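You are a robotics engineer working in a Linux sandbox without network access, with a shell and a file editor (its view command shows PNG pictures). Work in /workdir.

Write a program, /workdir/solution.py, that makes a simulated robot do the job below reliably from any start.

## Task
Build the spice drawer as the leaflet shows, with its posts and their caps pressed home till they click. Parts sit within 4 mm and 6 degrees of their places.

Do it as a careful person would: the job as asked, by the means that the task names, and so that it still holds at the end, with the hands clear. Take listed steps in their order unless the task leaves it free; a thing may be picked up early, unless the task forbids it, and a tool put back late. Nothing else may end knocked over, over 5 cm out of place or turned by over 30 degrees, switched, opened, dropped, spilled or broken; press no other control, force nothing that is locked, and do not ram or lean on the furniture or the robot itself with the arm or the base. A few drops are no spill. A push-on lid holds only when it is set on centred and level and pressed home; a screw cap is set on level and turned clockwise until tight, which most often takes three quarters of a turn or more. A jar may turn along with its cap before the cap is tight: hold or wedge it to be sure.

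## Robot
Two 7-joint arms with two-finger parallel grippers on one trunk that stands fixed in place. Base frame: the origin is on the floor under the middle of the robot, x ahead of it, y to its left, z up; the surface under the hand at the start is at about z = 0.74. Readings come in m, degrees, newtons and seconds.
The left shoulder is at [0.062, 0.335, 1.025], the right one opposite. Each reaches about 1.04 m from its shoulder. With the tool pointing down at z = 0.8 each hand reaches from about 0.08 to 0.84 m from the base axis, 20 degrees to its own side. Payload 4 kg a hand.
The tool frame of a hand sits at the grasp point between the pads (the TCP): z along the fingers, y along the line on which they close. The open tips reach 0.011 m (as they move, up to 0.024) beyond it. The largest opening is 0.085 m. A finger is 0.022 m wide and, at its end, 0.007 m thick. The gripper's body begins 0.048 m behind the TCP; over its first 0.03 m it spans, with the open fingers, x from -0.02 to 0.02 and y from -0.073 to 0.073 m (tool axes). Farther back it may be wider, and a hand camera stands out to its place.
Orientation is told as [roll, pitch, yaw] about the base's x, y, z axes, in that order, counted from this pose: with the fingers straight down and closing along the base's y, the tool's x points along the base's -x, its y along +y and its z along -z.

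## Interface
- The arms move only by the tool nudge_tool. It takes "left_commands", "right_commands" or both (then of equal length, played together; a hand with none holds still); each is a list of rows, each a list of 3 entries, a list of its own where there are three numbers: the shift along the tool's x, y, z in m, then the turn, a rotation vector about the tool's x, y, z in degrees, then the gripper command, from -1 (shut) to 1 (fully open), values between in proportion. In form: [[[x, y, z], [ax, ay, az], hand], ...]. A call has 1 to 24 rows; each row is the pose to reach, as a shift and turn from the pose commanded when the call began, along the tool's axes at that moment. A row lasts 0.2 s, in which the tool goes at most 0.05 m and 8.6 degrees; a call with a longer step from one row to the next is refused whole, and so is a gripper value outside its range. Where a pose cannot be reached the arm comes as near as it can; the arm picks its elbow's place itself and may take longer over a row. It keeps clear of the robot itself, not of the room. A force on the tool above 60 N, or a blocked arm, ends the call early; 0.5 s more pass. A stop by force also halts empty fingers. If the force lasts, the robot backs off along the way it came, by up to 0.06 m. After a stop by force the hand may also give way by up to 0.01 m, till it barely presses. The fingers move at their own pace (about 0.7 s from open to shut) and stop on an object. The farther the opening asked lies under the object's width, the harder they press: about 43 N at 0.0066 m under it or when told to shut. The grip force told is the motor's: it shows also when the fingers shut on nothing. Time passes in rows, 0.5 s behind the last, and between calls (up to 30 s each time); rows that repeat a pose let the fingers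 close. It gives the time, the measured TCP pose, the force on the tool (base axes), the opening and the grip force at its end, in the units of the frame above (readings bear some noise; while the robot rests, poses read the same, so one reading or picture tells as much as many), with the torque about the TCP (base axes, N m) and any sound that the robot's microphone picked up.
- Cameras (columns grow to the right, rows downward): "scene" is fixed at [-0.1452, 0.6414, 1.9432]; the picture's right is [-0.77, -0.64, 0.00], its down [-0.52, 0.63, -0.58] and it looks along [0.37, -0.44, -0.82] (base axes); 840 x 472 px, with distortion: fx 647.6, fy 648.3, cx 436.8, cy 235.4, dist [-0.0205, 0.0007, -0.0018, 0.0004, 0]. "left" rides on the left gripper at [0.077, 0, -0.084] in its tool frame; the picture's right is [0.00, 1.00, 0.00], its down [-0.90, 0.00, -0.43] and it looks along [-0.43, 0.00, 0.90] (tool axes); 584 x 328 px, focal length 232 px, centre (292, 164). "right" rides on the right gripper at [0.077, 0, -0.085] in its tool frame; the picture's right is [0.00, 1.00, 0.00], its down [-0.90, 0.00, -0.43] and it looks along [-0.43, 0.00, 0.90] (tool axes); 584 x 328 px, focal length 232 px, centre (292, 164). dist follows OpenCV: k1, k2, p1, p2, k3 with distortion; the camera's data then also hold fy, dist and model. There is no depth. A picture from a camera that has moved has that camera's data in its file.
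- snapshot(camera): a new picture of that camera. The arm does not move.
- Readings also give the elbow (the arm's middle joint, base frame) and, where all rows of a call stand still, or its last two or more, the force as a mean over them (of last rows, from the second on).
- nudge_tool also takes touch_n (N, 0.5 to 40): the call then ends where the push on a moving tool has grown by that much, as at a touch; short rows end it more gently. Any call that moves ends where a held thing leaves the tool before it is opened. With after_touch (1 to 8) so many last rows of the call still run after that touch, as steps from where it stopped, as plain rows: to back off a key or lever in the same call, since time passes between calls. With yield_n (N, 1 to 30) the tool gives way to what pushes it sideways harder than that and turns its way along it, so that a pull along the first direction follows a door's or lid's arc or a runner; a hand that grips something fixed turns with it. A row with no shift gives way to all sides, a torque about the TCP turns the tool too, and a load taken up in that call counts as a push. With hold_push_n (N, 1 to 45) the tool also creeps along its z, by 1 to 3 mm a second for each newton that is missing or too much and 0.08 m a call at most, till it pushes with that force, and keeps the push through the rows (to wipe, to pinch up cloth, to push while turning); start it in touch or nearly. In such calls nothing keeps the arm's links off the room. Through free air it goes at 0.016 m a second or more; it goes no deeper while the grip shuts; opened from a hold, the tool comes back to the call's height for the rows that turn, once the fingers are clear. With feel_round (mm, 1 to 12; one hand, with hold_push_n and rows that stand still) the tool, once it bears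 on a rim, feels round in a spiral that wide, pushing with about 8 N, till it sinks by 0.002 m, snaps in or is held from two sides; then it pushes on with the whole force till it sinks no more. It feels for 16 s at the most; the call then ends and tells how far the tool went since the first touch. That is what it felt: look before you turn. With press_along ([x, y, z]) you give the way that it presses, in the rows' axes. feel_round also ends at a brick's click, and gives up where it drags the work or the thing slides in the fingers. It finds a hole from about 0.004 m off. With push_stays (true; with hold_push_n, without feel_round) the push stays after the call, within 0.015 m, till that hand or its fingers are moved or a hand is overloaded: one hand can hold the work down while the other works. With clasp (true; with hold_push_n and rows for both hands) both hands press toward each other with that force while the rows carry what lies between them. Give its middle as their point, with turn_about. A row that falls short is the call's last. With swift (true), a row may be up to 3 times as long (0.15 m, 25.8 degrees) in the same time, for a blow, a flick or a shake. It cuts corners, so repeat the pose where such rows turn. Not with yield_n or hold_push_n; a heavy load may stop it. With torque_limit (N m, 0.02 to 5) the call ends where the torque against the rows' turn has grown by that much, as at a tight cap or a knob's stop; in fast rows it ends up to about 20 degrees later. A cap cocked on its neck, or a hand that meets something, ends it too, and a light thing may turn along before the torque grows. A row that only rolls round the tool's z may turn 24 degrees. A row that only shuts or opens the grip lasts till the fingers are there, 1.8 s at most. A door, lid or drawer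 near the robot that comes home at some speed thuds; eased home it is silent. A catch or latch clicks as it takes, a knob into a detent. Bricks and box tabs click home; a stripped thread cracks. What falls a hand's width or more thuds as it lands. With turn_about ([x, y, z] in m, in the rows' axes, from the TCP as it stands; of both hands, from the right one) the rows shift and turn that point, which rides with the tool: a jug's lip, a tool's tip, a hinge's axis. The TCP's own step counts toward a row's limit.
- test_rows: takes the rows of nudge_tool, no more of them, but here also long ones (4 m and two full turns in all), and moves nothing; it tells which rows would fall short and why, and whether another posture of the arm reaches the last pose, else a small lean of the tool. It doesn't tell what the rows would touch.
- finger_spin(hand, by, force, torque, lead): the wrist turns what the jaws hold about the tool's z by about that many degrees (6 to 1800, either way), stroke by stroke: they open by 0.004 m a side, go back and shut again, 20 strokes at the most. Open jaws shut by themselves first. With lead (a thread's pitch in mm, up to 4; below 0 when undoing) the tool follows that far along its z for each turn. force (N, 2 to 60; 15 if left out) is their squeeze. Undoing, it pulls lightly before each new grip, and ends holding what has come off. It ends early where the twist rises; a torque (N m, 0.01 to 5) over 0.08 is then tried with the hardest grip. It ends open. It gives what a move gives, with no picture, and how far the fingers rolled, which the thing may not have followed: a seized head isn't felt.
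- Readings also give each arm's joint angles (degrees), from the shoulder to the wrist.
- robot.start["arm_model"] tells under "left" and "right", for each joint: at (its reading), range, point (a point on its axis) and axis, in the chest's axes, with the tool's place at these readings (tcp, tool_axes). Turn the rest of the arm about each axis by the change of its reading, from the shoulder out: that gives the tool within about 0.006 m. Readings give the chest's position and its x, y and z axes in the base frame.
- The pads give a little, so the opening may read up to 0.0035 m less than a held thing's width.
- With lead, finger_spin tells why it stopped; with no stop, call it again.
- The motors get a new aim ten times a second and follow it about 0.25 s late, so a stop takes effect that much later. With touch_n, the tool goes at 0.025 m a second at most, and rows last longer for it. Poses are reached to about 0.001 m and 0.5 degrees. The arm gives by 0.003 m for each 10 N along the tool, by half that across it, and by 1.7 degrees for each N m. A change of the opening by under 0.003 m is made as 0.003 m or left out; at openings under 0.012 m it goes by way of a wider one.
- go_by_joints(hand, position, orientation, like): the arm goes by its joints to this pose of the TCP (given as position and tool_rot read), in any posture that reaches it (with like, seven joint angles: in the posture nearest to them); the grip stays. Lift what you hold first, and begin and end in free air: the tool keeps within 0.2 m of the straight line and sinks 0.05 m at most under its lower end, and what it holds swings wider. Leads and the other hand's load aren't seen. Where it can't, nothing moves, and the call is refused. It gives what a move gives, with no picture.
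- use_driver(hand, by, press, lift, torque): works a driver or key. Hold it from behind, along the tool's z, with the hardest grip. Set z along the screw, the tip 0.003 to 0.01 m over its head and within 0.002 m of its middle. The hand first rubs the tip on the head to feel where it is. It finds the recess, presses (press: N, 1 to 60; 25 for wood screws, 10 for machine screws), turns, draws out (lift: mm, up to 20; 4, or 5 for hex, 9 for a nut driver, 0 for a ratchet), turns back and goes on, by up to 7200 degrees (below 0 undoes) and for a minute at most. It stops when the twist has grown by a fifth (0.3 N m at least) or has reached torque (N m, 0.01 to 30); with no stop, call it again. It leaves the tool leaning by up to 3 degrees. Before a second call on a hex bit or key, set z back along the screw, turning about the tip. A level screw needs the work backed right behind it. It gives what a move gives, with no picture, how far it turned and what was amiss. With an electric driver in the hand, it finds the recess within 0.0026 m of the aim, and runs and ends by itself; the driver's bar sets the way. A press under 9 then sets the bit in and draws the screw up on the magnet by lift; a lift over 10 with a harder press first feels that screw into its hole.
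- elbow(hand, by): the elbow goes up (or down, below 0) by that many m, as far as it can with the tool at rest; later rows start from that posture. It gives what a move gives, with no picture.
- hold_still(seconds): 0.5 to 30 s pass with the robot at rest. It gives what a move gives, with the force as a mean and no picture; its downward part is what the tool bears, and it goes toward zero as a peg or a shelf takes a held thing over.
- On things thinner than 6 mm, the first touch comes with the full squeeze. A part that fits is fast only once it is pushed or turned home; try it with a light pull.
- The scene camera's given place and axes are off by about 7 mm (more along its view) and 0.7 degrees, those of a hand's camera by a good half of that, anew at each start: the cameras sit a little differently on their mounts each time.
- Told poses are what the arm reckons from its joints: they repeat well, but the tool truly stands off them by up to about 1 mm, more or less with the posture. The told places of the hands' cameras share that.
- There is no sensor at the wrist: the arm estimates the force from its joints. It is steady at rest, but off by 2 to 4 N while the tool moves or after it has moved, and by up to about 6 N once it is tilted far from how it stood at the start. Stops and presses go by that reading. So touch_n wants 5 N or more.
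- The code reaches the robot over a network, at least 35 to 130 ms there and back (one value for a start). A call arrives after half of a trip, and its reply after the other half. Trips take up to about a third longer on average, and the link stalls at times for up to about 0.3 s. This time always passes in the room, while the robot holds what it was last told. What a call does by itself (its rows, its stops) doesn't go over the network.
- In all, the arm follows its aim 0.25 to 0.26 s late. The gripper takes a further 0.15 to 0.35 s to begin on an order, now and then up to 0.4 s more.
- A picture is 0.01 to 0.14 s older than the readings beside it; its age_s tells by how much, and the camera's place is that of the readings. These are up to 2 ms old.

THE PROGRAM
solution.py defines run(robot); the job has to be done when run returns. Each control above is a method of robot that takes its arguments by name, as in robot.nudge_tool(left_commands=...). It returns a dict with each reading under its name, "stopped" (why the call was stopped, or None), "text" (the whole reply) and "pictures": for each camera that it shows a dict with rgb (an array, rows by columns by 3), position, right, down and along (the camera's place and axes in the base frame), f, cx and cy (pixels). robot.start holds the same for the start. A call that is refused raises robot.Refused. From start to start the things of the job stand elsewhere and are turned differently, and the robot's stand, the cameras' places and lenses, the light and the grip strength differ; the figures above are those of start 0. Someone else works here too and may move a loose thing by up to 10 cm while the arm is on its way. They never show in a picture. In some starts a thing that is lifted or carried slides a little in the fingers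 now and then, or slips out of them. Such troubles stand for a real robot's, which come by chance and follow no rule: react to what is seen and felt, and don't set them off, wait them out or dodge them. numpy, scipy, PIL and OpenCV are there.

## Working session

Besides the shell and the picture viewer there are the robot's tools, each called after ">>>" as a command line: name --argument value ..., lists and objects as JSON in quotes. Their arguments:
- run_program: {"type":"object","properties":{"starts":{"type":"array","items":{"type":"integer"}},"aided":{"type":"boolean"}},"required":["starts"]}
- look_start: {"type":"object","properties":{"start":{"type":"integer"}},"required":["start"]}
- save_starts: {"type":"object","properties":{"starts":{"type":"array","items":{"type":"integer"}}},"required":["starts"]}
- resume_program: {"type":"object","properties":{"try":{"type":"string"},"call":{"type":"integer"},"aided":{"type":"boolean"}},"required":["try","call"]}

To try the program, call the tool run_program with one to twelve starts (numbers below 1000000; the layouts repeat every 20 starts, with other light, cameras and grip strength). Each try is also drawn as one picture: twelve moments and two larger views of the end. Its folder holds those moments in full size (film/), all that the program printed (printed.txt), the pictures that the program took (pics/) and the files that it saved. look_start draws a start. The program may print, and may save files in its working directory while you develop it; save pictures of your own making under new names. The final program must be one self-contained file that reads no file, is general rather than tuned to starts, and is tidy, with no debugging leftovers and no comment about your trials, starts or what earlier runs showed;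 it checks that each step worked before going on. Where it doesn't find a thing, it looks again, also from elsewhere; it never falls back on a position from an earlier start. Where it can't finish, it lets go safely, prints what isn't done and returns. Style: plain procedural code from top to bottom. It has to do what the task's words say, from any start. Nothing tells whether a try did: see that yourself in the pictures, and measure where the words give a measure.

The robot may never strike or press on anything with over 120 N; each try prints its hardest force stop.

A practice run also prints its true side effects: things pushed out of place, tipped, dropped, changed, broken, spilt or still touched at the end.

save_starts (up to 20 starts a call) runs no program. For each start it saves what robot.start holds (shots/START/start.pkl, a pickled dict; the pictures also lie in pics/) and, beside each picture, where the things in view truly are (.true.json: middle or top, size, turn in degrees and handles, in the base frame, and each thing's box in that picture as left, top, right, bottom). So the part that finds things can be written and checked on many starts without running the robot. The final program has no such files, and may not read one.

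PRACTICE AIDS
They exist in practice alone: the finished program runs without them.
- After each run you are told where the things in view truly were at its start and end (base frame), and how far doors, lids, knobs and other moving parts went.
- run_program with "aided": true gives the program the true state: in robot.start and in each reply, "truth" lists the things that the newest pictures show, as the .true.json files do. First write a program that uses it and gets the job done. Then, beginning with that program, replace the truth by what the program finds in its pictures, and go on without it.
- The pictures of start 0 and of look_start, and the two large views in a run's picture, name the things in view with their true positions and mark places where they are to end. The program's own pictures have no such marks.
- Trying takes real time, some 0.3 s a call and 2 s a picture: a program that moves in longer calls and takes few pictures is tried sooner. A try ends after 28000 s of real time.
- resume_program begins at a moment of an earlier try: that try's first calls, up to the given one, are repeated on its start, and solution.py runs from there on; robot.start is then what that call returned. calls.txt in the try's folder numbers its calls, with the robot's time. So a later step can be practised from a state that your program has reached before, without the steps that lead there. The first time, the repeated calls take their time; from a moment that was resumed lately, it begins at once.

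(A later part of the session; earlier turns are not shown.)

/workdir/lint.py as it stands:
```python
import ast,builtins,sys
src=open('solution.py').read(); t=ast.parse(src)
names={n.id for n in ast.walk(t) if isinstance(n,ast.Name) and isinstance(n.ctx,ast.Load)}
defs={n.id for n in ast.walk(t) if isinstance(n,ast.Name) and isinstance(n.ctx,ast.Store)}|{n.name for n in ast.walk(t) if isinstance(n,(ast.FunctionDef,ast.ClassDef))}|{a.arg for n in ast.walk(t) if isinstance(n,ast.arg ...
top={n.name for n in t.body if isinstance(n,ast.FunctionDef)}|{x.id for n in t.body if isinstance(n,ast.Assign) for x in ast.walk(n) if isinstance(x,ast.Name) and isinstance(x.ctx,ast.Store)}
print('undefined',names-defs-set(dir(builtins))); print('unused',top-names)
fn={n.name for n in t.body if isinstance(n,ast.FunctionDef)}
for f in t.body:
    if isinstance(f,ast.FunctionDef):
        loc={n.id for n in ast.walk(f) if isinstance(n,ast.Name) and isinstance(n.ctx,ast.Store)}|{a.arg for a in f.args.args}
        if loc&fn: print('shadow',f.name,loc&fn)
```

```bash
cd /workdir && cat src/d_stray.py; cat dbg.py; cat mkres.py; cat final.py; cat ev.sh; grep -h " site " runs/03[69]_*/printed.txt
```

```text
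# ---------------------------------------------------------------- finding what has fallen or been moved


def straight_edges(view):
    """The rays to both ends of each straight edge in the picture."""
    logs = np.log(view.rgb + 25)
    detector = cv2.createLineSegmentDetector(scale=1.0, quant=1.5)
    found = []
    for channel in (100 * logs.mean(2) - 320, 250 * (logs[..., 0] - logs[..., 1]) + 100):
        lines = detector.detect(np.uint8(np.clip(cv2.GaussianBlur(channel, (0, 0), 0.8), 0, 255)))[0]
        found += [] if lines is None else list(lines.reshape(-1, 2, 2))
    ends = np.array([line for line in found if np.linalg.norm(line[0] - line[1]) > 14]).reshape(-1, 2, 2)
    return np.dstack([(ends - view.centre) / view.focal, np.ones((len(ends), 2))]) @ camera_of(view)[:3, :3].T


def support_along(view, points, directions, blur=0):
    """How clearly the view shows edges at these points (any array of them) that run these ways."""
    local = np.float32(transform(inverse(camera_of(view)), points))
    ways = np.float32(directions @ camera_of(view)[:3, :3])
    slope = local[..., :2] / np.maximum(local[..., 2:], MM)
    x, y = np.moveaxis(ways[..., :2] - slope * ways[..., 2:], -1, 0)
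    pixels = (slope * view.focal + view.centre).reshape(-1, 2)
    rows = np.resize(pixels, (len(pixels) // 1000 + 1, 1000, 2))
    field = sample(cv2.GaussianBlur(view.edges, (0, 0), blur) if blur else view.edges, rows)
    field = field.reshape(-1, 2)[:len(pixels)].reshape(slope.shape)
    return (field[..., 0] * (y * y - x * x) - field[..., 1] * 2 * x * y) / (x * x + y * y + 0.01)


def lines_in_space(views):
    """The ends of the straight edges that several views agree on and that no known part explains."""
    seen = [(camera_of(view)[:3, 3], straight_edges(view)) for view in views]
    lines, scores = [], []
    for eye, rays in seen:
        eyes = np.vstack([np.tile(other, (len(each), 1)) for other, each in seen if each is not rays]) - eye
        others = np.vstack([each for _, each in seen if each is not rays])
        planes = unit(np.cross(others[:, 0], others[:, 1]))
        offsets = (planes * eyes).sum(1)
        for pair in rays:
            ends = (offsets[:, None] / (planes @ pair.T + 1e-12))[..., None] * pair
            middles = ends.mean(1) - eyes
            between = (np.cross(others[:, 0], middles) * np.cross(middles, others[:, 1])).sum(1) > 0
            over_table = (np.abs(eye[2] + ends[..., 2] - TABLE_Z - 0.098) < 0.102).all(1)
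            ends = eye + ends[between & over_table & (np.abs(offsets) > 0.025)]
            if len(ends):
                points = np.linspace(ends[:, 0], ends[:, 1], 10, axis=1)[:, 1:-1]
                ways = unit(ends[:, 1:] - ends[:, :1])
                score = np.mean([support_along(view, points, ways) for view in views], axis=(0, 2))
                lines.append(ends[score.argmax()])
                scores.append(score.max())
    lines, scores, kept = np.reshape(lines, (-1, 2, 3)), np.array(scores), []
    for place, boxes in blockers_but():
        points = transform(inverse(place), np.linspace(lines[:, 0], lines[:, 1], 5).reshape(-1, 3))
        scores[(box_distance(points, boxes).min(1) < 2.5 * MM).reshape(5, -1).mean(0) > 0.7] = 0
    while scores.max(initial=0) > 0.25:
        start, end = lines[scores.argmax()]
        kept.append((start, end))
        in_line = np.linalg.norm(np.cross(lines - start, unit(end - start)), axis=2).max(1) < 2 * MM
        near = np.linalg.norm(lines.mean(1) - (start + end) / 2, axis=1) < np.linalg.norm(end - start)
        scores[in_line & near] = 0
    return kept


def outline_scores(half, places, views):
    """For each pose of a box about its middle, how well the edges that face the views match them."""
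    points, directions = box_edges([np.array([-half, half])], lambda length: np.arange(0.1, 1, 0.2))
    faces = np.sign(points) * (1 - directions)
    turns, middles = places[:, :3, :3].transpose(0, 2, 1), places[:, None, :3, 3]
    total, count = 0, 0
    for view in views:
        eyes = np.einsum("nij,nkj->nki", turns, camera_of(view)[:3, 3] - middles)
        facing = (faces * eyes > half).any(2) * np.sqrt(directions @ half)
        total += (facing * support_along(view, points @ turns + middles, directions @ turns)).sum(1)
        count += facing.sum(1)
    return total / count


def boxes_on(start, end, half, views):
    """The best poses of a box, long along its x, that has this line as an edge; each with its score."""
    along = Rotation.align_vectors([unit(end - start)], [[1, 0, 0]])[0].as_rotvec(degrees=True)
    count = int(6.3 * np.linalg.norm(half[1:]) / (1.5 * MM)) + 12
    rolls = np.tile(np.eye(4), (count, 1, 1))
    rolls[:, :3, :3] = Rotation.from_rotvec(np.arange(count)[:, None] * [2 * np.pi / count, 0, 0]).as_matrix()
    places = np.concatenate([pose((start + end) / 2, along) @ rolls @ pose(half * [0, 1, side]) for side in (-1, 1)])
    sunk = places[:, 2, 3] - np.abs(places[:, 2, 1:3]) @ half[1:] < TABLE_Z - 4 * MM
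    scores = outline_scores(half, places, views) - sunk
    scores[(scores < np.roll(scores, 1)) | (scores < np.roll(scores, -1))] = -1
    play = abs(half[0] - np.linalg.norm(end - start) / 2) + 6 * MM
    slides = np.array([pose((shift, 0, 0)) for shift in np.arange(-play, play, 1.5 * MM)])
    for place in places[scores.argsort()[-5:]]:
        scores = outline_scores(half, place @ slides, views)
        yield scores.max(), place @ slides[scores.argmax()]


def settle(shape, place, frame, views, slide):
    """Correct a pose in all ways, searching so far along the frame's x."""
    result = fit([(shape, place)], frame, views, blockers_but(), [slide, 0, 0, 0, 0, 0], [3 * MM] * 3 + [5] * 3, 1)
    result.place, result.frame = result.motion @ place, result.motion @ frame
    return result


def colour_match(kind, half, place, views):
    """How much the faces that a box shows to the views have the colour of this kind of part."""
    if kind == "post":  # its bare metal mirrors whatever is near
        return 0.5
    spots = np.array([spot for spot in product((-1, -0.6, 0, 0.6, 1), repeat=3) if (np.abs(spot) == 1).sum() == 1])
    points, blockers = transform(place, spots * half), [*blockers_but(), (place, np.array([[-half, half]]))]
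    total, count = 0, 1e-9
    for view in views:
        pixels = project(view, points)[0]
        areas = (np.abs(spots) == 1) @ (1 / half) * (in_picture(view, pixels) & ~hidden(view, points, blockers))
        total += areas @ likeness(kind, sample(view.rgb, pixels[None])[0] / world.white[view.hand], 0.8)
        count += areas.sum()
    return total / count


def plausibility(part, place):
    """A part falls the shortest way, and more often the right way up."""
    shifts = transform(place, part.shape.corners) - transform(part.place, part.shape.corners)
    shifts[:, 2] -= shifts[:, 2].mean()
    return 10 * place[2, 2] - 0.2 * np.linalg.norm(shifts, axis=1).mean() / MM


def find_anywhere(part, lines, views, point):
    """The pose of a lost part near the point, from the lines that could be its long edges; or None."""
    body = part.shape.hull[0]
    half = np.sort(body[1] - body[0])[::-1] / 2
    plain = make_shape([np.array([-half, half])])
    guesses = [guess for start, end in lines if 0.4 < np.linalg.norm(end - start) / half[0] < 2.4
               for guess in boxes_on(start, end, half, views)]
    places = []
    for _, place in sorted(guesses, key=lambda guess: -guess[0]):
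        if len(places) < 20 and not overlaps(plain, place, 0) and all(
                gap_between(place, other)[0] > 4 * MM for other in places):
            places.append(place)
    boxes = [settle(plain, place, place, views, 0) for place in places]
    flips = [turn @ pose(-body.mean(0)) for turn in QUARTER_TURNS
             if np.allclose(np.abs(turn[:3, :3] @ (body[1] - body[0])), 2 * half)]
    best, least = None, 0.17 - 0.01 * min(world.troubles, 4)
    for each in sorted(boxes, key=lambda result: -result.merit)[:4]:
        result = max((settle(part.shape, each.place @ flip, each.place, views, 10 * MM) for flip in flips),
                     key=lambda result: result.merit + plausibility(part, result.place))
        quality = (result.share * outline_scores(half, result.frame[None], views)[0]
                   * colour_match(part.kind, half, result.frame, views) ** 0.25
                   * np.exp(-(np.linalg.norm(result.frame[:2, 3] - point[:2]) / 0.25) ** 2)
                   * 0.85 ** sum(np.linalg.norm(result.frame[:3, 3] - spot) < 0.01 for spot in world.finds))
        debug("  candidate", part.kind, quality, result.share, result.frame[:3, 3], result.place[2, :3])
        if quality > least and not overlaps(plain, result.frame, 0):
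            best, least = result.place, quality
    return best


def drawer_guess(views):
    """The motion on the table after which the drawer's edges best match the views."""
    bottom, parts = world.parts[0].place, built()
    seen = []
    for view in views[::2]:
        points, directions = visible_edges(view, [(part.shape, part.place) for part in parts], [])
        step = len(points) // 250 + 1
        seen.append((view, points[::step], directions[::step]))
    shifts = np.array(list(product(*[np.arange(-0.125, 0.126, 0.005)] * 2, [0])))
    guesses = []
    for yaw in range(-30, 31, 2):
        turn = moved_by(bottom, np.array([0, 0, 0, 0, 0, yaw]))
        total = sum(support_along(view, transform(turn, points) + shifts[:, None], ways @ turn[:3, :3].T, 1.5).sum(1)
                    for view, points, ways in seen)
        guesses.append((total.max(), shifted(turn, shifts[total.argmax()])))
    return max(guesses, key=lambda guess: guess[0])[1]
import pickle, traceback, sys, base64, zlib
LOG=[];PICS=[];TRUTH=[]
def note(tag,part):
    LOG.append(dict(tag=tag,kind=part.kind,place=part.place.copy(),time=world.reading['time'],n=len(PICS),truth=TRUTH[-1] if TRUTH else None))
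def take_view(h):
    r=world.robot.snapshot(camera=h); pic=r['pictures'][h]
    if r.get('truth'): TRUTH.append(r['truth'])
    PICS.append(dict(hand=h,tag='',pic={**pic,'rgb':cv2.imencode('.png',np.uint8(pic['rgb']))[1]},read={k:v for k,v in world.reading.items() if k!='pictures'},truth=r.get('truth'),
       parts=[(p.kind,p.place.copy(),p.built) for p in world.parts],held=world.held and (world.held.part.kind,world.held.hand,world.held.grasp.tool.copy())))
    return make_view(h,pic)
class Proxy:
    def __init__(s,robot,n=0): s.r=robot; s.start=robot.start; s.Refused=robot.Refused; s.n=n; s.f=open('replies.txt','w')
    def __getattr__(s,name):
        def call(**k):
            try: r=getattr(s.r,name)(**k)
            except s.Refused as e:
                print(s.n,name,'REFUSED',str(e)[:200],k.get('hand'),np.round(k.get('position',0),3),np.round(k.get('like',0)),file=s.f); raise
            s.n+=1
            if name!='snapshot':
                h=k.get('hand') or ('left' if 'left_commands' in k else 'right')
                heard=[l for l in r['text'].split('\n') if 'heard' in l]
                print(s.n,r['time'],name[:5],h,r[h+'_position'],r[h+'_force'],r[h+'_moment'],r[h+'_gripper_width'],r[h+'_finger_force'],np.int32(r[h+'_joint angles']),r['stopped'] or '',*heard,file=s.f)
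                if r['stopped'] and 'touch_n' not in k or any('snap' not in l for l in heard) or 'left the tool' in (r['stopped'] or ''): print('   !!',s.n,r['time'],r['stopped'],heard)
            return r
        return call
def checkpoint():
    d={k:v for k,v in vars(world).items() if k not in('robot','reading')}
    d['last_view']={h:SimpleNamespace(**{**vars(v),'rgb':np.zeros(v.rgb.shape,np.uint8),'edges':None}) for h,v in world.last_view.items()}
    open('ck_%04d.pkl'%world.robot.n,'wb').write(zlib.compress(pickle.dumps(d))); print('CK',world.robot.n,world.reading['time'])
RESUME=None
def run(robot):
    np.set_printoptions(suppress=True,precision=2,linewidth=200)
    out=sys.stdout; sys.stdout=open('debug.txt','w'); msg='DONE'
    try:
        if RESUME:
            vars(world).update(pickle.loads(zlib.decompress(base64.b64decode(RESUME[1]))))
            world.robot=Proxy(robot,RESUME[0]); world.reading=robot.start
            for p in world.parts: p.shape=SHAPES[p.kind]; p.vague=getattr(p,"vague",is_astray(p) and not p.built)
            world.searched=getattr(world,"searched",False); world.finds=getattr(world,"finds",[])
            if 'left_position' not in world.reading or True: take_reply(world.robot.hold_still(seconds=0.5))
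            resumed()
        else:
            start_up(Proxy(robot)); job()
    except Exception as e:
        traceback.print_exc(file=sys.stdout); msg='FAILED '+repr(e)
    sys.stdout.close(); sys.stdout=out; world.robot.f.close()
    print(msg,sum(p.built for p in world.parts))
    for i in range(0,len(PICS),90): pickle.dump(PICS[i:i+90],open('log_%02d.pkl'%(i//90),'wb'))
    pickle.dump(dict(log=[],notes=LOG,fix=world.camera_fix,white=world.white,start={k:v for k,v in robot.start.items() if k!='pictures'}),open('log.pkl','wb'))
def job():
    reason = assemble()
    wind_up()
    if reason: raise RuntimeError(reason)
def resumed(): job()
# usage: mkres.py checkpoint.pkl [extra.py]
import sys,base64,subprocess,re
subprocess.run(['python3','build.py','dbg.py'])
n=int(re.findall(r'\d+',sys.argv[1])[-1])
s=open('solution.py').read()+'\nRESUME=(%d,%r)\n'%(n,base64.b64encode(open(sys.argv[1],'rb').read()))
if len(sys.argv)>2: s+=open(sys.argv[2]).read()
open('solution.py','w').write(s)
# builds the deliverable: src without the debugging statements
import ast,glob,sys
s=''.join(open(f).read() for f in sorted(glob.glob('src/[a-y]_*.py')))
lines=s.split('\n'); drop=set()
for n in ast.walk(ast.parse(s)):
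    if isinstance(n,ast.Expr) and isinstance(n.value,ast.Call) and getattr(n.value.func,'id','') in('debug','note','checkpoint'):
        drop|=set(range(n.lineno-1,n.end_lineno))
    if isinstance(n,ast.FunctionDef) and n.name=='debug':
        drop|=set(range(n.lineno-3,n.end_lineno))
out='\n'.join(l for i,l in enumerate(lines) if i not in drop)
t=ast.parse(out)
open('final_solution.py','w').write(out)
if 'go' in sys.argv: open('solution.py','w').write(out)
for f in ast.walk(t):
    if isinstance(f,ast.FunctionDef):
        st={n.id for n in ast.walk(f) if isinstance(n,ast.Name) and isinstance(n.ctx,ast.Store)}|{a.arg for a in f.args.args}
        ld={n.id for n in ast.walk(f) if isinstance(n,ast.Name) and isinstance(n.ctx,ast.Load)}
        if st-ld-{'_'}: print('unused in',f.name,st-ld-{'_'})
names={n.id for n in ast.walk(t) if isinstance(n,ast.Name) and isinstance(n.ctx,ast.Load)}
for n in t.body:
    if isinstance(n,ast.FunctionDef) and n.name not in names|{'run'}: print('unused function',n.name)
    if isinstance(n,ast.Assign):
        for m in ast.walk(n.targets[0]):
            if isinstance(m,ast.Name) and m.id not in names: print('unused constant',m.id)
print('long lines:',[i+1 for i,l in enumerate(out.split('\n')) if len(l)>120])
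print(len(out.split('\n')),'lines')
for d in "$@"; do echo "== $d $(cat $d/printed.txt)"; grep -E "TROUBLE|NOTE|park|HANDOVER|taken|Error|dragged|!!" $d/debug.txt | grep -v "left the tool\|thud" | sed -E 's/ +/ /g; s/ heading.*HANDOVER/ HANDOVER/; s/NOTE //' | cut -c1-${W:-130}; done
```

```bash
cd /workdir && python3 final.py go && python3 lint.py; cp solution.py fallback_041.py; grep -H " site " runs/03[69]_*/debug.txt
```

```text
long lines: []
2208 lines
undefined set()
unused {'run'}
runs/036_start312/debug.txt: 158.4 site [0. 0. 0.] -89.97
runs/036_start313/debug.txt: 154.1 site [0. 0. 0.] -93.269
runs/036_start314/debug.txt: 160.9 site [0. 0. 0.] -164.021
runs/036_start315/debug.txt: 158.0 site [0. 0. 0.] -89.968
runs/036_start316/debug.txt: 170.1 site [0. 0. 0.] -102.584
runs/036_start317/debug.txt: 153.0 site [0. 0. 0.] -77.815
runs/036_start318/debug.txt: 166.9 site [-0.01  0.    0.  ] -89.957
runs/036_start319/debug.txt: 166.8 site [0. 0. 0.] -178.969
runs/036_start320/debug.txt: 168.4 site [0. 0. 0.] -89.981
runs/036_start321/debug.txt: 158.7 site [0. 0. 0.] -114.744
runs/036_start322/debug.txt: 160.2 site [0. 0. 0.] -86.295
runs/036_start330/debug.txt: 157.3 site [0. 0. 0.] -89.958
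runs/039_start343/debug.txt: 153.2 site [0. 0. 0.] -89.976
runs/039_start344/debug.txt: 162.0 site [0. 0. 0.] -89.864
runs/039_start345/debug.txt: 162.8 site [-0.04  0.    0.  ] -178.058
runs/039_start346/debug.txt: 158.3 site [-0.04  0.    0.  ] -103.157
runs/039_start347/debug.txt: 171.6 site [0. 0. 0.] -89.982
runs/039_start348/debug.txt: 158.4 site [0. 0. 0.] -90.006
runs/039_start349/debug.txt: 157.8 site [0. 0. 0.] -89.891
runs/039_start350/debug.txt: 154.5 site [0. 0. 0.] -89.943
runs/039_start351/debug.txt: 152.8 site [0. 0. 0.] -81.785
runs/039_start355/debug.txt: 153.0 site [0. 0. 0.] -90.006
runs/039_start358/debug.txt: 150.7 site [-0.01  0.    0.  ] -89.961
runs/039_start359/debug.txt: 161.8 site [0. 0. 0.] -178.981
```

>>> run_program --starts '[360,361,362,363,364,365,366,367,368,369,370,371]'

```text
start 360: the program ran to its end; ended at 1652 s after 1042 calls; force stops 0; side effects: none; picture: runs/041_start360/film.png
truly, at the start (base frame, m): drawer bottom middle [0.485, 0.0, 0.751], turned -90.0 degrees; drawer front middle [0.465, 0.218, 0.777], turned 0.0 degrees; drawer back middle [0.465, 0.278, 0.777], turned -180.0 degrees; drawer side middle [0.545, -0.215, 0.777], turned 0.0 degrees; long rail middle [0.43, 0.392, 0.747], turned 0.0 degrees; short rail middle [0.323, 0.017, 0.747], turned -99.0 degrees; drawer side middle [0.545, -0.26, 0.777], turned 0.0 degrees; long rail middle [0.444, 0.482, 0.747], turned 179.0 degrees; short rail middle [0.315, -0.273, 0.747], turned 82.0 degrees; short divider middle [0.545, -0.305, 0.773], turned 0.0 degrees; short divider middle [0.545, -0.35, 0.773], turned 0.0 degrees; short divider middle [0.545, -0.395, 0.773], turned 0.0 degrees; long divider middle [0.465, 0.33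, 0.773], turned 0.0 degrees; corner post middle [0.405, -0.22, 0.796], turned -90.0 degrees; corner post middle [0.405, -0.28, 0.796], turned -90.0 degrees; corner post middle [0.405, -0.34, 0.796], turned -90.0 degrees
truly, at the end (base frame, m): drawer bottom middle [0.485, 0.0, 0.751], turned -90.0 degrees; drawer front middle [0.392, 0.0, 0.792], turned -90.0 degrees; drawer back middle [0.569, -0.001, 0.792], turned 90.0 degrees; drawer side middle [0.485, 0.137, 0.792], turned 0.0 degrees; long rail middle [0.399, 0.0, 0.832], turned -90.0 degrees; short rail middle [0.485, 0.136, 0.832], turned 180.0 degrees; drawer side middle [0.485, -0.135, 0.792], turned 0.0 degrees; long rail middle [0.571, 0.0, 0.832], turned 90.0 degrees; short rail middle [0.486, -0.136, 0.832], turned 0.0 degrees; short divider middle [0.485, 0.0, 0.788], turned 0.0 degrees; short divider middle [0.485, 0.065, 0.788], turned 0.0 degrees; short divider middle [0.485, -0.065, 0.788], turned 0.0 degrees; long divider middle [0.485, 0.0, 0.788], turned -90.0 degrees; corner post middle [0.571, -0.136, 0.799], turned -90.0 degrees; corner post middle [0.399, 0.136, 0.799], turned -90.0 degrees; corner post middle [0.571, 0.136, 0.799], turned -90.0 degrees
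The spice drawer is built.

start 361: the program ran to its end; ended at 1605 s after 1072 calls; force stops 0; side effects: none; picture: runs/041_start361/film.png
truly, at the start (base frame, m): drawer bottom middle [0.553, 0.04, 0.751], turned -115.0 degrees; drawer front middle [0.474, 0.556, 0.773], turned -172.0 degrees; drawer back middle [0.515, 0.328, 0.777], turned -180.0 degrees; drawer side middle [0.595, -0.165, 0.777], turned 0.0 degrees; long rail middle [0.649, 0.433, 0.747], turned -174.0 degrees; short rail middle [0.341, 0.153, 0.747], turned -95.0 degrees; drawer side middle [0.595, -0.21, 0.777], turned 0.0 degrees; long rail middle [0.541, 0.483, 0.747], turned -3.0 degrees; short rail middle [0.372, -0.081, 0.747], turned -89.0 degrees; short divider middle [0.595, -0.255, 0.773], turned 0.0 degrees; short divider middle [0.595, -0.3, 0.773], turned 0.0 degrees; short divider middle [0.595, -0.345, 0.773], turned 0.0 degrees; long divider middle [0.515, 0.38, 0.773], turned 0.0 degrees; corner post middle [0.455, -0.17, 0.796], turned -90.0 degrees; corner post middle [0.455, -0.23, 0.796], turned -90.0 degrees; corner post middle [0.455, -0.29, 0.796], turned -90.0 degrees
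truly, at the end (base frame, m): drawer bottom middle [0.553, 0.04, 0.751], turned -115.0 degrees; drawer front middle [0.469, 0.08, 0.792], turned -115.0 degrees; drawer back middle [0.629, 0.005, 0.792], turned 65.0 degrees; drawer side middle [0.497, -0.083, 0.792], turned -25.0 degrees; long rail middle [0.475, 0.075, 0.832], turned -115.0 degrees; short rail middle [0.496, -0.083, 0.832], turned -25.0 degrees; drawer side middle [0.609, 0.163, 0.792], turned -25.0 degrees; long rail middle [0.631, 0.004, 0.832], turned 65.0 degrees; short rail middle [0.611, 0.163, 0.832], turned -25.0 degrees; short divider middle [0.581, 0.099, 0.788], turned -25.0 degrees; short divider middle [0.554, 0.04, 0.788], turned -25.0 degrees; short divider middle [0.527, -0.019, 0.788], turned -25.0 degrees; long divider middle [0.554, 0.04, 0.788], turned 65.0 degrees; corner post middle [0.689, 0.127, 0.799], turned -115.0 degrees; corner post middle [0.532, 0.199, 0.799], turned -115.0 degrees; corner post middle [0.574, -0.12, 0.799], turned -115.0 degrees
The spice drawer is built.

start 362: the program ran to its end; ended at 890 s after 475 calls; force stops 0; side effects: none; picture: runs/041_start362/film.png
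truly, at the start (base frame, m): drawer bottom middle [0.585, -0.046, 0.751], turned -86.0 degrees; drawer front middle [0.565, 0.168, 0.777], turned 0.0 degrees; drawer back middle [0.565, 0.228, 0.777], turned -180.0 degrees; drawer side middle [0.645, -0.265, 0.777], turned 0.0 degrees; long rail middle [0.633, 0.327, 0.747], turned -6.0 degrees; short rail middle [0.408, 0.08, 0.747], turned -92.0 degrees; drawer side middle [0.645, -0.31, 0.777], turned 0.0 degrees; long rail middle [0.619, 0.498, 0.747], turned -23.0 degrees; short rail middle [0.393, -0.188, 0.747], turned -102.0 degrees; short divider middle [0.645, -0.355, 0.773], turned 0.0 degrees; short divider middle [0.645, -0.4, 0.773], turned 0.0 degrees; short divider middle [0.645, -0.445, 0.773], turned 0.0 degrees; long divider middle [0.565, 0.28, 0.773], turned 0.0 degrees; corner post middle [0.505, -0.27, 0.796], turned -90.0 degrees; corner post middle [0.505, -0.33, 0.796], turned -90.0 degrees; corner post middle [0.505, -0.39, 0.796], turned -90.0 degrees
truly, at the end (base frame, m): drawer bottom middle [0.585, -0.046, 0.751], turned -86.0 degrees; drawer front middle [0.565, 0.168, 0.777], turned 0.0 degrees; drawer back middle [0.565, 0.228, 0.777], turned -180.0 degrees; drawer side middle [0.645, -0.265, 0.777], turned 0.0 degrees; long rail middle [0.633, 0.327, 0.747], turned -6.0 degrees; short rail middle [0.408, 0.08, 0.747], turned -92.0 degrees; drawer side middle [0.645, -0.31, 0.777], turned 0.0 degrees; long rail middle [0.619, 0.498, 0.747], turned -23.0 degrees; short rail middle [0.393, -0.188, 0.747], turned -102.0 degrees; short divider middle [0.645, -0.355, 0.773], turned 0.0 degrees; short divider middle [0.645, -0.4, 0.773], turned 0.0 degrees; short divider middle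 [0.645, -0.445, 0.773], turned 0.0 degrees; long divider middle [0.565, 0.28, 0.773], turned 0.0 degrees; corner post middle [0.505, -0.27, 0.796], turned -90.0 degrees; corner post middle [0.505, -0.33, 0.796], turned -90.0 degrees; corner post middle [0.505, -0.39, 0.796], turned -90.0 degrees
Not done, because the drawer's bottom is not in sight. Still to be set in: 4 x post, 1 x front, 1 x back, 1 x long divider, 2 x side, 3 x short divider, 2 x long rail, 2 x short rail, 4 x cap.

start 363: the program ran to its end; ended at 1478 s after 971 calls; force stops 0; side effects: none; picture: runs/041_start363/film.png
truly, at the start (base frame, m): drawer bottom middle [0.527, 0.099, 0.751], turned -90.0 degrees; drawer front middle [0.515, 0.318, 0.777], turned 0.0 degrees; drawer back middle [0.515, 0.378, 0.777], turned -180.0 degrees; drawer side middle [0.595, -0.115, 0.777], turned 0.0 degrees; long rail middle [0.456, 0.648, 0.747], turned 46.0 degrees; short rail middle [0.329, 0.194, 0.747], turned -94.0 degrees; drawer side middle [0.595, -0.16, 0.777], turned 0.0 degrees; long rail middle [0.56, 0.491, 0.747], turned -177.0 degrees; short rail middle [0.342, 0.015, 0.747], turned -112.0 degrees; short divider middle [0.595, -0.205, 0.773], turned 0.0 degrees; short divider middle [0.595, -0.25, 0.773], turned 0.0 degrees; short divider middle [0.571, -0.332, 0.769], turned -10.0 degrees; long divider middle [0.515, 0.43, 0.773], turned 0.0 degrees; corner post middle [0.455, -0.12, 0.796], turned -90.0 degrees; corner post middle [0.455, -0.18, 0.796], turned -90.0 degrees; corner post middle [0.455, -0.24, 0.796], turned -90.0 degrees
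truly, at the end (base frame, m): drawer bottom middle [0.527, 0.099, 0.751], turned -90.0 degrees; drawer front middle [0.433, 0.099, 0.792], turned -90.0 degrees; drawer back middle [0.61, 0.098, 0.792], turned 90.0 degrees; drawer side middle [0.527, 0.235, 0.792], turned 0.0 degrees; long rail middle [0.612, 0.098, 0.832], turned 90.0 degrees; short rail middle [0.526, 0.235, 0.832], turned -180.0 degrees; drawer side middle [0.527, -0.037, 0.792], turned 0.0 degrees; long rail middle [0.441, 0.099, 0.832], turned 90.0 degrees; short rail middle [0.527, -0.037, 0.832], turned -180.0 degrees; short divider middle [0.527, 0.099, 0.788], turned 0.0 degrees; short divider middle [0.526, 0.164, 0.788], turned 0.0 degrees; short divider middle [0.527, 0.034, 0.788], turned 0.0 degrees; long divider middle [0.527, 0.099, 0.788], turned 90.0 degrees; corner post middle [0.441, 0.235, 0.799], turned -90.0 degrees; corner post middle [0.613, 0.235, 0.799], turned -90.0 degrees; corner post middle [0.441, -0.037, 0.799], turned -90.0 degrees
The spice drawer is built.

start 364: the program ran to its end; ended at 1795 s after 1133 calls; force stops 0; side effects: none; picture: runs/041_start364/film.png
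truly, at the start (base frame, m): drawer bottom middle [0.535, -0.05, 0.751], turned -90.0 degrees; drawer front middle [0.515, 0.168, 0.777], turned 0.0 degrees; drawer back middle [0.515, 0.228, 0.777], turned -180.0 degrees; drawer side middle [0.588, -0.233, 0.773], turned 1.0 degrees; long rail middle [0.478, 0.353, 0.747], turned 16.0 degrees; short rail middle [0.359, 0.041, 0.747], turned -88.0 degrees; drawer side middle [0.587, -0.31, 0.777], turned 0.0 degrees; long rail middle [0.469, 0.462, 0.747], turned -168.0 degrees; short rail middle [0.409, -0.001, 0.747], turned 90.0 degrees; short divider middle [0.595, -0.355, 0.773], turned 0.0 degrees; short divider middle [0.595, -0.4, 0.773], turned 0.0 degrees; short divider middle [0.595, -0.445, 0.773], turned 0.0 degrees; long divider middle [0.515, 0.28, 0.773], turned 0.0 degrees; corner post middle [0.455, -0.27, 0.796], turned -90.0 degrees; corner post middle [0.455, -0.33, 0.796], turned -90.0 degrees; corner post middle [0.455, -0.39, 0.796], turned -90.0 degrees
truly, at the end (base frame, m): drawer bottom middle [0.535, -0.05, 0.751], turned -90.0 degrees; drawer front middle [0.442, -0.049, 0.792], turned -90.0 degrees; drawer back middle [0.619, -0.049, 0.792], turned 90.0 degrees; drawer side middle [0.535, 0.087, 0.792], turned 0.0 degrees; long rail middle [0.621, -0.049, 0.832], turned 90.0 degrees; short rail middle [0.535, 0.086, 0.832], turned 0.0 degrees; drawer side middle [0.536, -0.185, 0.792], turned 0.0 degrees; long rail middle [0.449, -0.05, 0.832], turned 90.0 degrees; short rail middle [0.535, -0.185, 0.832], turned 180.0 degrees; short divider middle [0.535, -0.114, 0.788], turned 0.0 degrees; short divider middle [0.535, 0.016, 0.788], turned 0.0 degrees; short divider middle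 [0.535, -0.049, 0.788], turned 0.0 degrees; long divider middle [0.535, -0.049, 0.788], turned -90.0 degrees; corner post middle [0.621, -0.185, 0.799], turned -90.0 degrees; corner post middle [0.621, 0.087, 0.799], turned -90.0 degrees; corner post middle [0.449, 0.086, 0.799], turned -90.0 degrees
The spice drawer is built.

start 365: the program ran to its end; ended at 2007 s after 1213 calls; force stops 1, the hardest at 126 N; side effects: none; picture: runs/041_start365/film.png
truly, at the start (base frame, m): drawer bottom middle [0.659, 0.016, 0.751], turned 2.0 degrees; drawer front middle [0.615, 0.168, 0.777], turned 0.0 degrees; drawer back middle [0.615, 0.228, 0.777], turned -180.0 degrees; drawer side middle [0.695, -0.265, 0.777], turned 0.0 degrees; long rail middle [0.615, 0.335, 0.747], turned 0.0 degrees; short rail middle [0.451, 0.202, 0.747], turned -94.0 degrees; drawer side middle [0.695, -0.31, 0.777], turned 0.0 degrees; long rail middle [0.655, 0.472, 0.747], turned 1.0 degrees; short rail middle [0.439, -0.182, 0.747], turned -83.0 degrees; short divider middle [0.695, -0.355, 0.773], turned 0.0 degrees; short divider middle [0.695, -0.4, 0.773], turned 0.0 degrees; short divider middle [0.695, -0.445, 0.773], turned 0.0 degrees; long divider middle [0.615, 0.28, 0.773], turned 0.0 degrees; corner post middle [0.555, -0.27, 0.796], turned -90.0 degrees; corner post middle [0.555, -0.33, 0.796], turned -90.0 degrees; corner post middle [0.555, -0.39, 0.796], turned -90.0 degrees
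truly, at the end (base frame, m): drawer bottom middle [0.622, 0.01, 0.751], turned 4.0 degrees; drawer front middle [0.617, 0.104, 0.792], turned -176.0 degrees; drawer back middle [0.628, -0.073, 0.792], turned 4.0 degrees; drawer side middle [0.758, 0.02, 0.792], turned 94.0 degrees; long rail middle [0.617, 0.096, 0.832], turned 4.0 degrees; short rail middle [0.758, 0.019, 0.832], turned -86.0 degrees; drawer side middle [0.486, 0.001, 0.792], turned 94.0 degrees; long rail middle [0.628, -0.075, 0.832], turned 4.0 degrees; short rail middle [0.487, 0.001, 0.832], turned -87.0 degrees; short divider middle [0.623, 0.011, 0.788], turned 94.0 degrees; short divider middle [0.687, 0.015, 0.788], turned 94.0 degrees; short divider middle [0.558, 0.007, 0.788], turned -86.0 degrees; long divider middle [0.623, 0.011, 0.788], turned 3.0 degrees; corner post middle [0.752, 0.105, 0.799], turned 4.0 degrees; corner post middle [0.481, 0.088, 0.799], turned -86.0 degrees; corner post middle [0.763, -0.067, 0.799], turned -177.0 degrees
The spice drawer is built.

start 366: the program ran to its end; ended at 1574 s after 1043 calls; force stops 0; side effects: none; picture: runs/041_start366/film.png
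truly, at the start (base frame, m): drawer bottom middle [0.679, 0.061, 0.751], turned 77.0 degrees; drawer front middle [0.615, 0.267, 0.777], turned 0.0 degrees; drawer back middle [0.615, 0.328, 0.777], turned -180.0 degrees; drawer side middle [0.69, -0.141, 0.773], turned 3.0 degrees; long rail middle [0.632, 0.435, 0.747], turned 1.0 degrees; short rail middle [0.45, 0.139, 0.747], turned 83.0 degrees; drawer side middle [0.695, -0.21, 0.777], turned 0.0 degrees; long rail middle [0.538, 0.594, 0.747], turned -54.0 degrees; short rail middle [0.474, -0.053, 0.747], turned -89.0 degrees; short divider middle [0.695, -0.255, 0.773], turned 0.0 degrees; short divider middle [0.695, -0.3, 0.773], turned 0.0 degrees; short divider middle [0.787, -0.368, 0.769], turned 21.0 degrees; long divider middle [0.615, 0.38, 0.773], turned 0.0 degrees; corner post middle [0.555, -0.17, 0.796], turned -90.0 degrees; corner post middle [0.555, -0.23, 0.796], turned -90.0 degrees; corner post middle [0.555, -0.29, 0.796], turned -90.0 degrees
truly, at the end (base frame, m): drawer bottom middle [0.638, 0.059, 0.751], turned 78.0 degrees; drawer front middle [0.547, 0.078, 0.792], turned -102.0 degrees; drawer back middle [0.72, 0.043, 0.792], turned 78.0 degrees; drawer side middle [0.61, -0.073, 0.792], turned -12.0 degrees; long rail middle [0.555, 0.077, 0.832], turned 78.0 degrees; short rail middle [0.666, 0.192, 0.832], turned 168.0 degrees; drawer side middle [0.666, 0.193, 0.792], turned -12.0 degrees; long rail middle [0.723, 0.042, 0.832], turned -102.0 degrees; short rail middle [0.611, -0.074, 0.832], turned 168.0 degrees; short divider middle [0.625, -0.004, 0.788], turned -11.0 degrees; short divider middle [0.638, 0.059, 0.788], turned -11.0 degrees; short divider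 middle [0.651, 0.123, 0.788], turned -11.0 degrees; long divider middle [0.638, 0.059, 0.788], turned 78.0 degrees; corner post middle [0.75, 0.175, 0.799], turned -12.0 degrees; corner post middle [0.695, -0.091, 0.799], turned -102.0 degrees; corner post middle [0.582, 0.21, 0.799], turned -102.0 degrees
The spice drawer is built.

start 367: the program ran to its end; ended at 1532 s after 1002 calls; force stops 0; side effects: none; picture: runs/041_start367/film.png
truly, at the start (base frame, m): drawer bottom middle [0.535, -0.1, 0.751], turned -90.0 degrees; drawer front middle [0.515, 0.117, 0.777], turned 0.0 degrees; drawer back middle [0.515, 0.178, 0.777], turned -180.0 degrees; drawer side middle [0.595, -0.315, 0.777], turned 0.0 degrees; long rail middle [0.594, 0.273, 0.747], turned -6.0 degrees; short rail middle [0.342, -0.119, 0.747], turned -99.0 degrees; drawer side middle [0.595, -0.36, 0.777], turned 0.0 degrees; long rail middle [0.58, 0.372, 0.747], turned 10.0 degrees; short rail middle [0.396, -0.17, 0.747], turned -85.0 degrees; short divider middle [0.595, -0.405, 0.773], turned 0.0 degrees; short divider middle [0.595, -0.45, 0.773], turned 0.0 degrees; short divider middle [0.554, -0.541, 0.769], turned 3.0 degrees; long divider middle [0.515, 0.23, 0.773], turned 0.0 degrees; corner post middle [0.455, -0.32, 0.796], turned -90.0 degrees; corner post middle [0.455, -0.38, 0.796], turned -90.0 degrees; corner post middle [0.455, -0.44, 0.796], turned -90.0 degrees
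truly, at the end (base frame, m): drawer bottom middle [0.535, -0.1, 0.751], turned -90.0 degrees; drawer front middle [0.442, -0.099, 0.792], turned -90.0 degrees; drawer back middle [0.619, -0.1, 0.792], turned 90.0 degrees; drawer side middle [0.535, -0.235, 0.792], turned 0.0 degrees; long rail middle [0.45, -0.1, 0.832], turned -90.0 degrees; short rail middle [0.535, 0.036, 0.832], turned -180.0 degrees; drawer side middle [0.535, 0.036, 0.792], turned 0.0 degrees; long rail middle [0.621, -0.1, 0.832], turned -90.0 degrees; short rail middle [0.536, -0.236, 0.832], turned 180.0 degrees; short divider middle [0.535, -0.1, 0.788], turned 0.0 degrees; short divider middle [0.535, -0.165, 0.788], turned 0.0 degrees; short divider middle [0.535, -0.035, 0.788], turned 0.0 degrees; long divider middle [0.535, -0.1, 0.788], turned -90.0 degrees; corner post middle [0.621, -0.236, 0.799], turned -90.0 degrees; corner post middle [0.449, -0.236, 0.799], turned -90.0 degrees; corner post middle [0.449, 0.036, 0.799], turned -90.0 degrees
The spice drawer is built.

start 368: the program ran to its end; ended at 1616 s after 1037 calls; force stops 0; side effects: none; picture: runs/041_start368/film.png
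truly, at the start (base frame, m): drawer bottom middle [0.537, -0.002, 0.751], turned -90.0 degrees; drawer front middle [0.628, 0.502, 0.773], turned 167.0 degrees; drawer back middle [0.515, 0.278, 0.777], turned -180.0 degrees; drawer side middle [0.595, -0.215, 0.777], turned 0.0 degrees; long rail middle [0.53, 0.38, 0.747], turned -3.0 degrees; short rail middle [0.355, 0.222, 0.747], turned -87.0 degrees; drawer side middle [0.595, -0.26, 0.777], turned 0.0 degrees; long rail middle [0.56, 0.426, 0.747], turned 1.0 degrees; short rail middle [0.349, 0.035, 0.747], turned -114.0 degrees; short divider middle [0.595, -0.305, 0.773], turned 0.0 degrees; short divider middle [0.595, -0.35, 0.773], turned 0.0 degrees; short divider middle [0.595, -0.395, 0.773], turned 0.0 degrees; long divider middle [0.515, 0.33, 0.773], turned 0.0 degrees; corner post middle [0.455, -0.22, 0.796], turned -90.0 degrees; corner post middle [0.455, -0.28, 0.796], turned -90.0 degrees; corner post middle [0.455, -0.34, 0.796], turned -90.0 degrees
truly, at the end (base frame, m): drawer bottom middle [0.537, -0.002, 0.751], turned -90.0 degrees; drawer front middle [0.444, -0.001, 0.792], turned -90.0 degrees; drawer back middle [0.62, -0.001, 0.792], turned 90.0 degrees; drawer side middle [0.537, 0.135, 0.792], turned 0.0 degrees; long rail middle [0.45, -0.002, 0.832], turned -90.0 degrees; short rail middle [0.537, 0.134, 0.832], turned 0.0 degrees; drawer side middle [0.537, -0.137, 0.792], turned 0.0 degrees; long rail middle [0.622, -0.001, 0.832], turned 90.0 degrees; short rail middle [0.536, -0.137, 0.832], turned 180.0 degrees; short divider middle [0.536, -0.066, 0.788], turned 0.0 degrees; short divider middle [0.536, 0.064, 0.788], turned 0.0 degrees; short divider middle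 [0.536, -0.001, 0.788], turned 0.0 degrees; long divider middle [0.536, -0.001, 0.788], turned -90.0 degrees; corner post middle [0.623, 0.134, 0.799], turned -90.0 degrees; corner post middle [0.451, -0.138, 0.799], turned -90.0 degrees; corner post middle [0.451, 0.134, 0.799], turned -90.0 degrees
The spice drawer is built.

start 369: the program ran to its end; ended at 1819 s after 1181 calls; force stops 0; side effects: none; picture: runs/041_start369/film.png
truly, at the start (base frame, m): drawer bottom middle [0.635, 0.0, 0.751], turned -90.0 degrees; drawer front middle [0.615, 0.218, 0.777], turned 0.0 degrees; drawer back middle [0.615, 0.278, 0.777], turned -180.0 degrees; drawer side middle [0.699, -0.186, 0.773], turned -2.0 degrees; long rail middle [0.628, 0.426, 0.747], turned -8.0 degrees; short rail middle [0.502, 0.091, 0.747], turned -90.0 degrees; drawer side middle [0.695, -0.26, 0.777], turned 0.0 degrees; long rail middle [0.575, 0.553, 0.747], turned -13.0 degrees; short rail middle [0.475, -0.118, 0.747], turned -65.0 degrees; short divider middle [0.695, -0.305, 0.773], turned 0.0 degrees; short divider middle [0.695, -0.35, 0.773], turned 0.0 degrees; short divider middle [0.695, -0.395, 0.773], turned 0.0 degrees; long divider middle [0.615, 0.33, 0.773], turned 0.0 degrees; corner post middle [0.555, -0.22, 0.796], turned -90.0 degrees; corner post middle [0.555, -0.28, 0.796], turned -90.0 degrees; corner post middle [0.555, -0.34, 0.796], turned -90.0 degrees
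truly, at the end (base frame, m): drawer bottom middle [0.635, 0.0, 0.751], turned -90.0 degrees; drawer front middle [0.542, 0.0, 0.792], turned -90.0 degrees; drawer back middle [0.719, 0.0, 0.792], turned 90.0 degrees; drawer side middle [0.636, 0.137, 0.792], turned 0.0 degrees; long rail middle [0.549, 0.0, 0.832], turned -90.0 degrees; short rail middle [0.635, -0.135, 0.832], turned -180.0 degrees; drawer side middle [0.635, -0.135, 0.792], turned 0.0 degrees; long rail middle [0.721, 0.0, 0.832], turned -90.0 degrees; short rail middle [0.635, 0.136, 0.832], turned 0.0 degrees; short divider middle [0.636, 0.0, 0.788], turned 0.0 degrees; short divider middle [0.635, 0.065, 0.788], turned 0.0 degrees; short divider middle [0.636, -0.065, 0.788], turned 0.0 degrees; long divider middle [0.635, 0.001, 0.788], turned 90.0 degrees; corner post middle [0.721, 0.136, 0.799], turned -90.0 degrees; corner post middle [0.549, 0.136, 0.799], turned -90.0 degrees; corner post middle [0.721, -0.136, 0.799], turned -90.0 degrees
The spice drawer is built.

start 370: the program ran to its end; ended at 1827 s after 924 calls; force stops 0; side effects: none; picture: runs/041_start370/film.png
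truly, at the start (base frame, m): drawer bottom middle [0.535, 0.0, 0.751], turned -90.0 degrees; drawer front middle [0.515, 0.218, 0.777], turned 0.0 degrees; drawer back middle [0.515, 0.278, 0.777], turned -180.0 degrees; drawer side middle [0.595, -0.215, 0.777], turned 0.0 degrees; long rail middle [0.5, 0.375, 0.747], turned -2.0 degrees; short rail middle [0.335, 0.134, 0.747], turned 87.0 degrees; drawer side middle [0.595, -0.26, 0.777], turned 0.0 degrees; long rail middle [0.509, 0.529, 0.747], turned -136.0 degrees; short rail middle [0.352, -0.107, 0.747], turned 92.0 degrees; short divider middle [0.6, -0.305, 0.773], turned -1.0 degrees; short divider middle [0.595, -0.35, 0.773], turned 0.0 degrees; short divider middle [0.595, -0.395, 0.773], turned 0.0 degrees; long divider middle [0.515, 0.33, 0.773], turned 0.0 degrees; corner post middle [0.455, -0.22, 0.796], turned -90.0 degrees; corner post middle [0.455, -0.28, 0.796], turned -90.0 degrees; corner post middle [0.455, -0.34, 0.796], turned -90.0 degrees
truly, at the end (base frame, m): drawer bottom middle [0.535, 0.0, 0.751], turned -90.0 degrees; drawer front middle [0.442, -0.001, 0.792], turned -90.0 degrees; drawer back middle [0.619, -0.001, 0.792], turned 90.0 degrees; drawer side middle [0.535, 0.137, 0.792], turned 0.0 degrees; long rail middle [0.5, 0.375, 0.747], turned -2.0 degrees; short rail middle [0.335, 0.134, 0.747], turned 87.0 degrees; drawer side middle [0.535, -0.135, 0.792], turned 0.0 degrees; long rail middle [0.509, 0.529, 0.747], turned -136.0 degrees; short rail middle [0.352, -0.107, 0.747], turned 92.0 degrees; short divider middle [0.535, -0.065, 0.788], turned 0.0 degrees; short divider middle [0.536, 0.065, 0.788], turned 0.0 degrees; short divider middle [0.535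, 0.0, 0.788], turned 0.0 degrees; long divider middle [0.515, 0.33, 0.773], turned 0.0 degrees; corner post middle [0.621, -0.136, 0.799], turned -90.0 degrees; corner post middle [0.621, 0.136, 0.799], turned -90.0 degrees; corner post middle [0.449, 0.136, 0.799], turned -90.0 degrees
Not done, because the short divider cannot be gripped where it lies. Still to be set in: 1 x long divider, 1 x short divider, 2 x long rail, 2 x short rail, 4 x cap.

start 371: the program ran to its end; ended at 1528 s after 1023 calls; force stops 0; side effects: none; picture: runs/041_start371/film.png
truly, at the start (base frame, m): drawer bottom middle [0.688, -0.031, 0.751], turned -82.0 degrees; drawer front middle [0.615, 0.168, 0.777], turned 0.0 degrees; drawer back middle [0.615, 0.228, 0.777], turned -180.0 degrees; drawer side middle [0.695, -0.265, 0.777], turned 0.0 degrees; long rail middle [0.654, 0.362, 0.747], turned -4.0 degrees; short rail middle [0.473, 0.043, 0.747], turned -122.0 degrees; drawer side middle [0.695, -0.235, 0.773], turned 0.0 degrees; long rail middle [0.656, 0.461, 0.747], turned 167.0 degrees; short rail middle [0.481, -0.159, 0.747], turned -82.0 degrees; short divider middle [0.695, -0.355, 0.773], turned 0.0 degrees; short divider middle [0.695, -0.4, 0.773], turned 0.0 degrees; short divider middle [0.695, -0.445, 0.773], turned 0.0 degrees; long divider middle [0.615, 0.28, 0.773], turned 0.0 degrees; corner post middle [0.555, -0.27, 0.796], turned -90.0 degrees; corner post middle [0.555, -0.33, 0.796], turned -90.0 degrees; corner post middle [0.555, -0.39, 0.796], turned -90.0 degrees
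truly, at the end (base frame, m): drawer bottom middle [0.688, -0.031, 0.751], turned -82.0 degrees; drawer front middle [0.595, -0.044, 0.792], turned -82.0 degrees; drawer back middle [0.771, -0.019, 0.792], turned 98.0 degrees; drawer side middle [0.708, -0.166, 0.792], turned 8.0 degrees; long rail middle [0.774, -0.018, 0.832], turned -82.0 degrees; short rail middle [0.708, -0.165, 0.832], turned -172.0 degrees; drawer side middle [0.669, 0.104, 0.792], turned 8.0 degrees; long rail middle [0.604, -0.044, 0.832], turned 98.0 degrees; short rail middle [0.669, 0.104, 0.832], turned -172.0 degrees; short divider middle [0.688, -0.03, 0.788], turned 8.0 degrees; short divider middle [0.697, -0.095, 0.788], turned 8.0 degrees; short divider middle [0.679, 0.034, 0.788], turned 8.0 degrees; long divider middle [0.688, -0.03, 0.788], turned -82.0 degrees; corner post middle [0.754, 0.116, 0.799], turned -82.0 degrees; corner post middle [0.793, -0.154, 0.799], turned -172.0 degrees; corner post middle [0.584, 0.091, 0.799], turned -82.0 degrees
The spice drawer is built.
```

```bash
cd /workdir; ls runs/041_start362 runs/041_start362/pics | head -40; ls runs/041_start365/pics | wc -l; head -5 runs/041_start365/calls.txt; grep -n -i "force\|stopp" runs/041_start365/calls.txt | head -20
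```

```text
runs/041_start362:
calls.txt
film
film.png
pics
printed.txt
solution.py

runs/041_start362/pics:
000_left.json
000_left.png
000_right.json
000_right.png
000_scene.json
000_scene.png
009_right.json
009_right.png
013_right.json
013_right.png
017_right.json
017_right.png
021_right.json
021_right.png
026_right.json
026_right.png
030_right.json
030_right.png
032_right.json
032_right.png
036_right.json
036_right.png
039_right.json
039_right.png
041_right.json
041_right.png
043_right.json
043_right.png
047_right.json
047_right.png
049_right.json
676
1 2.9 s go_by_joints
2 5.6 s go_by_joints
3 7.9 s go_by_joints
4 10.0 s go_by_joints
5 12.1 s go_by_joints
```

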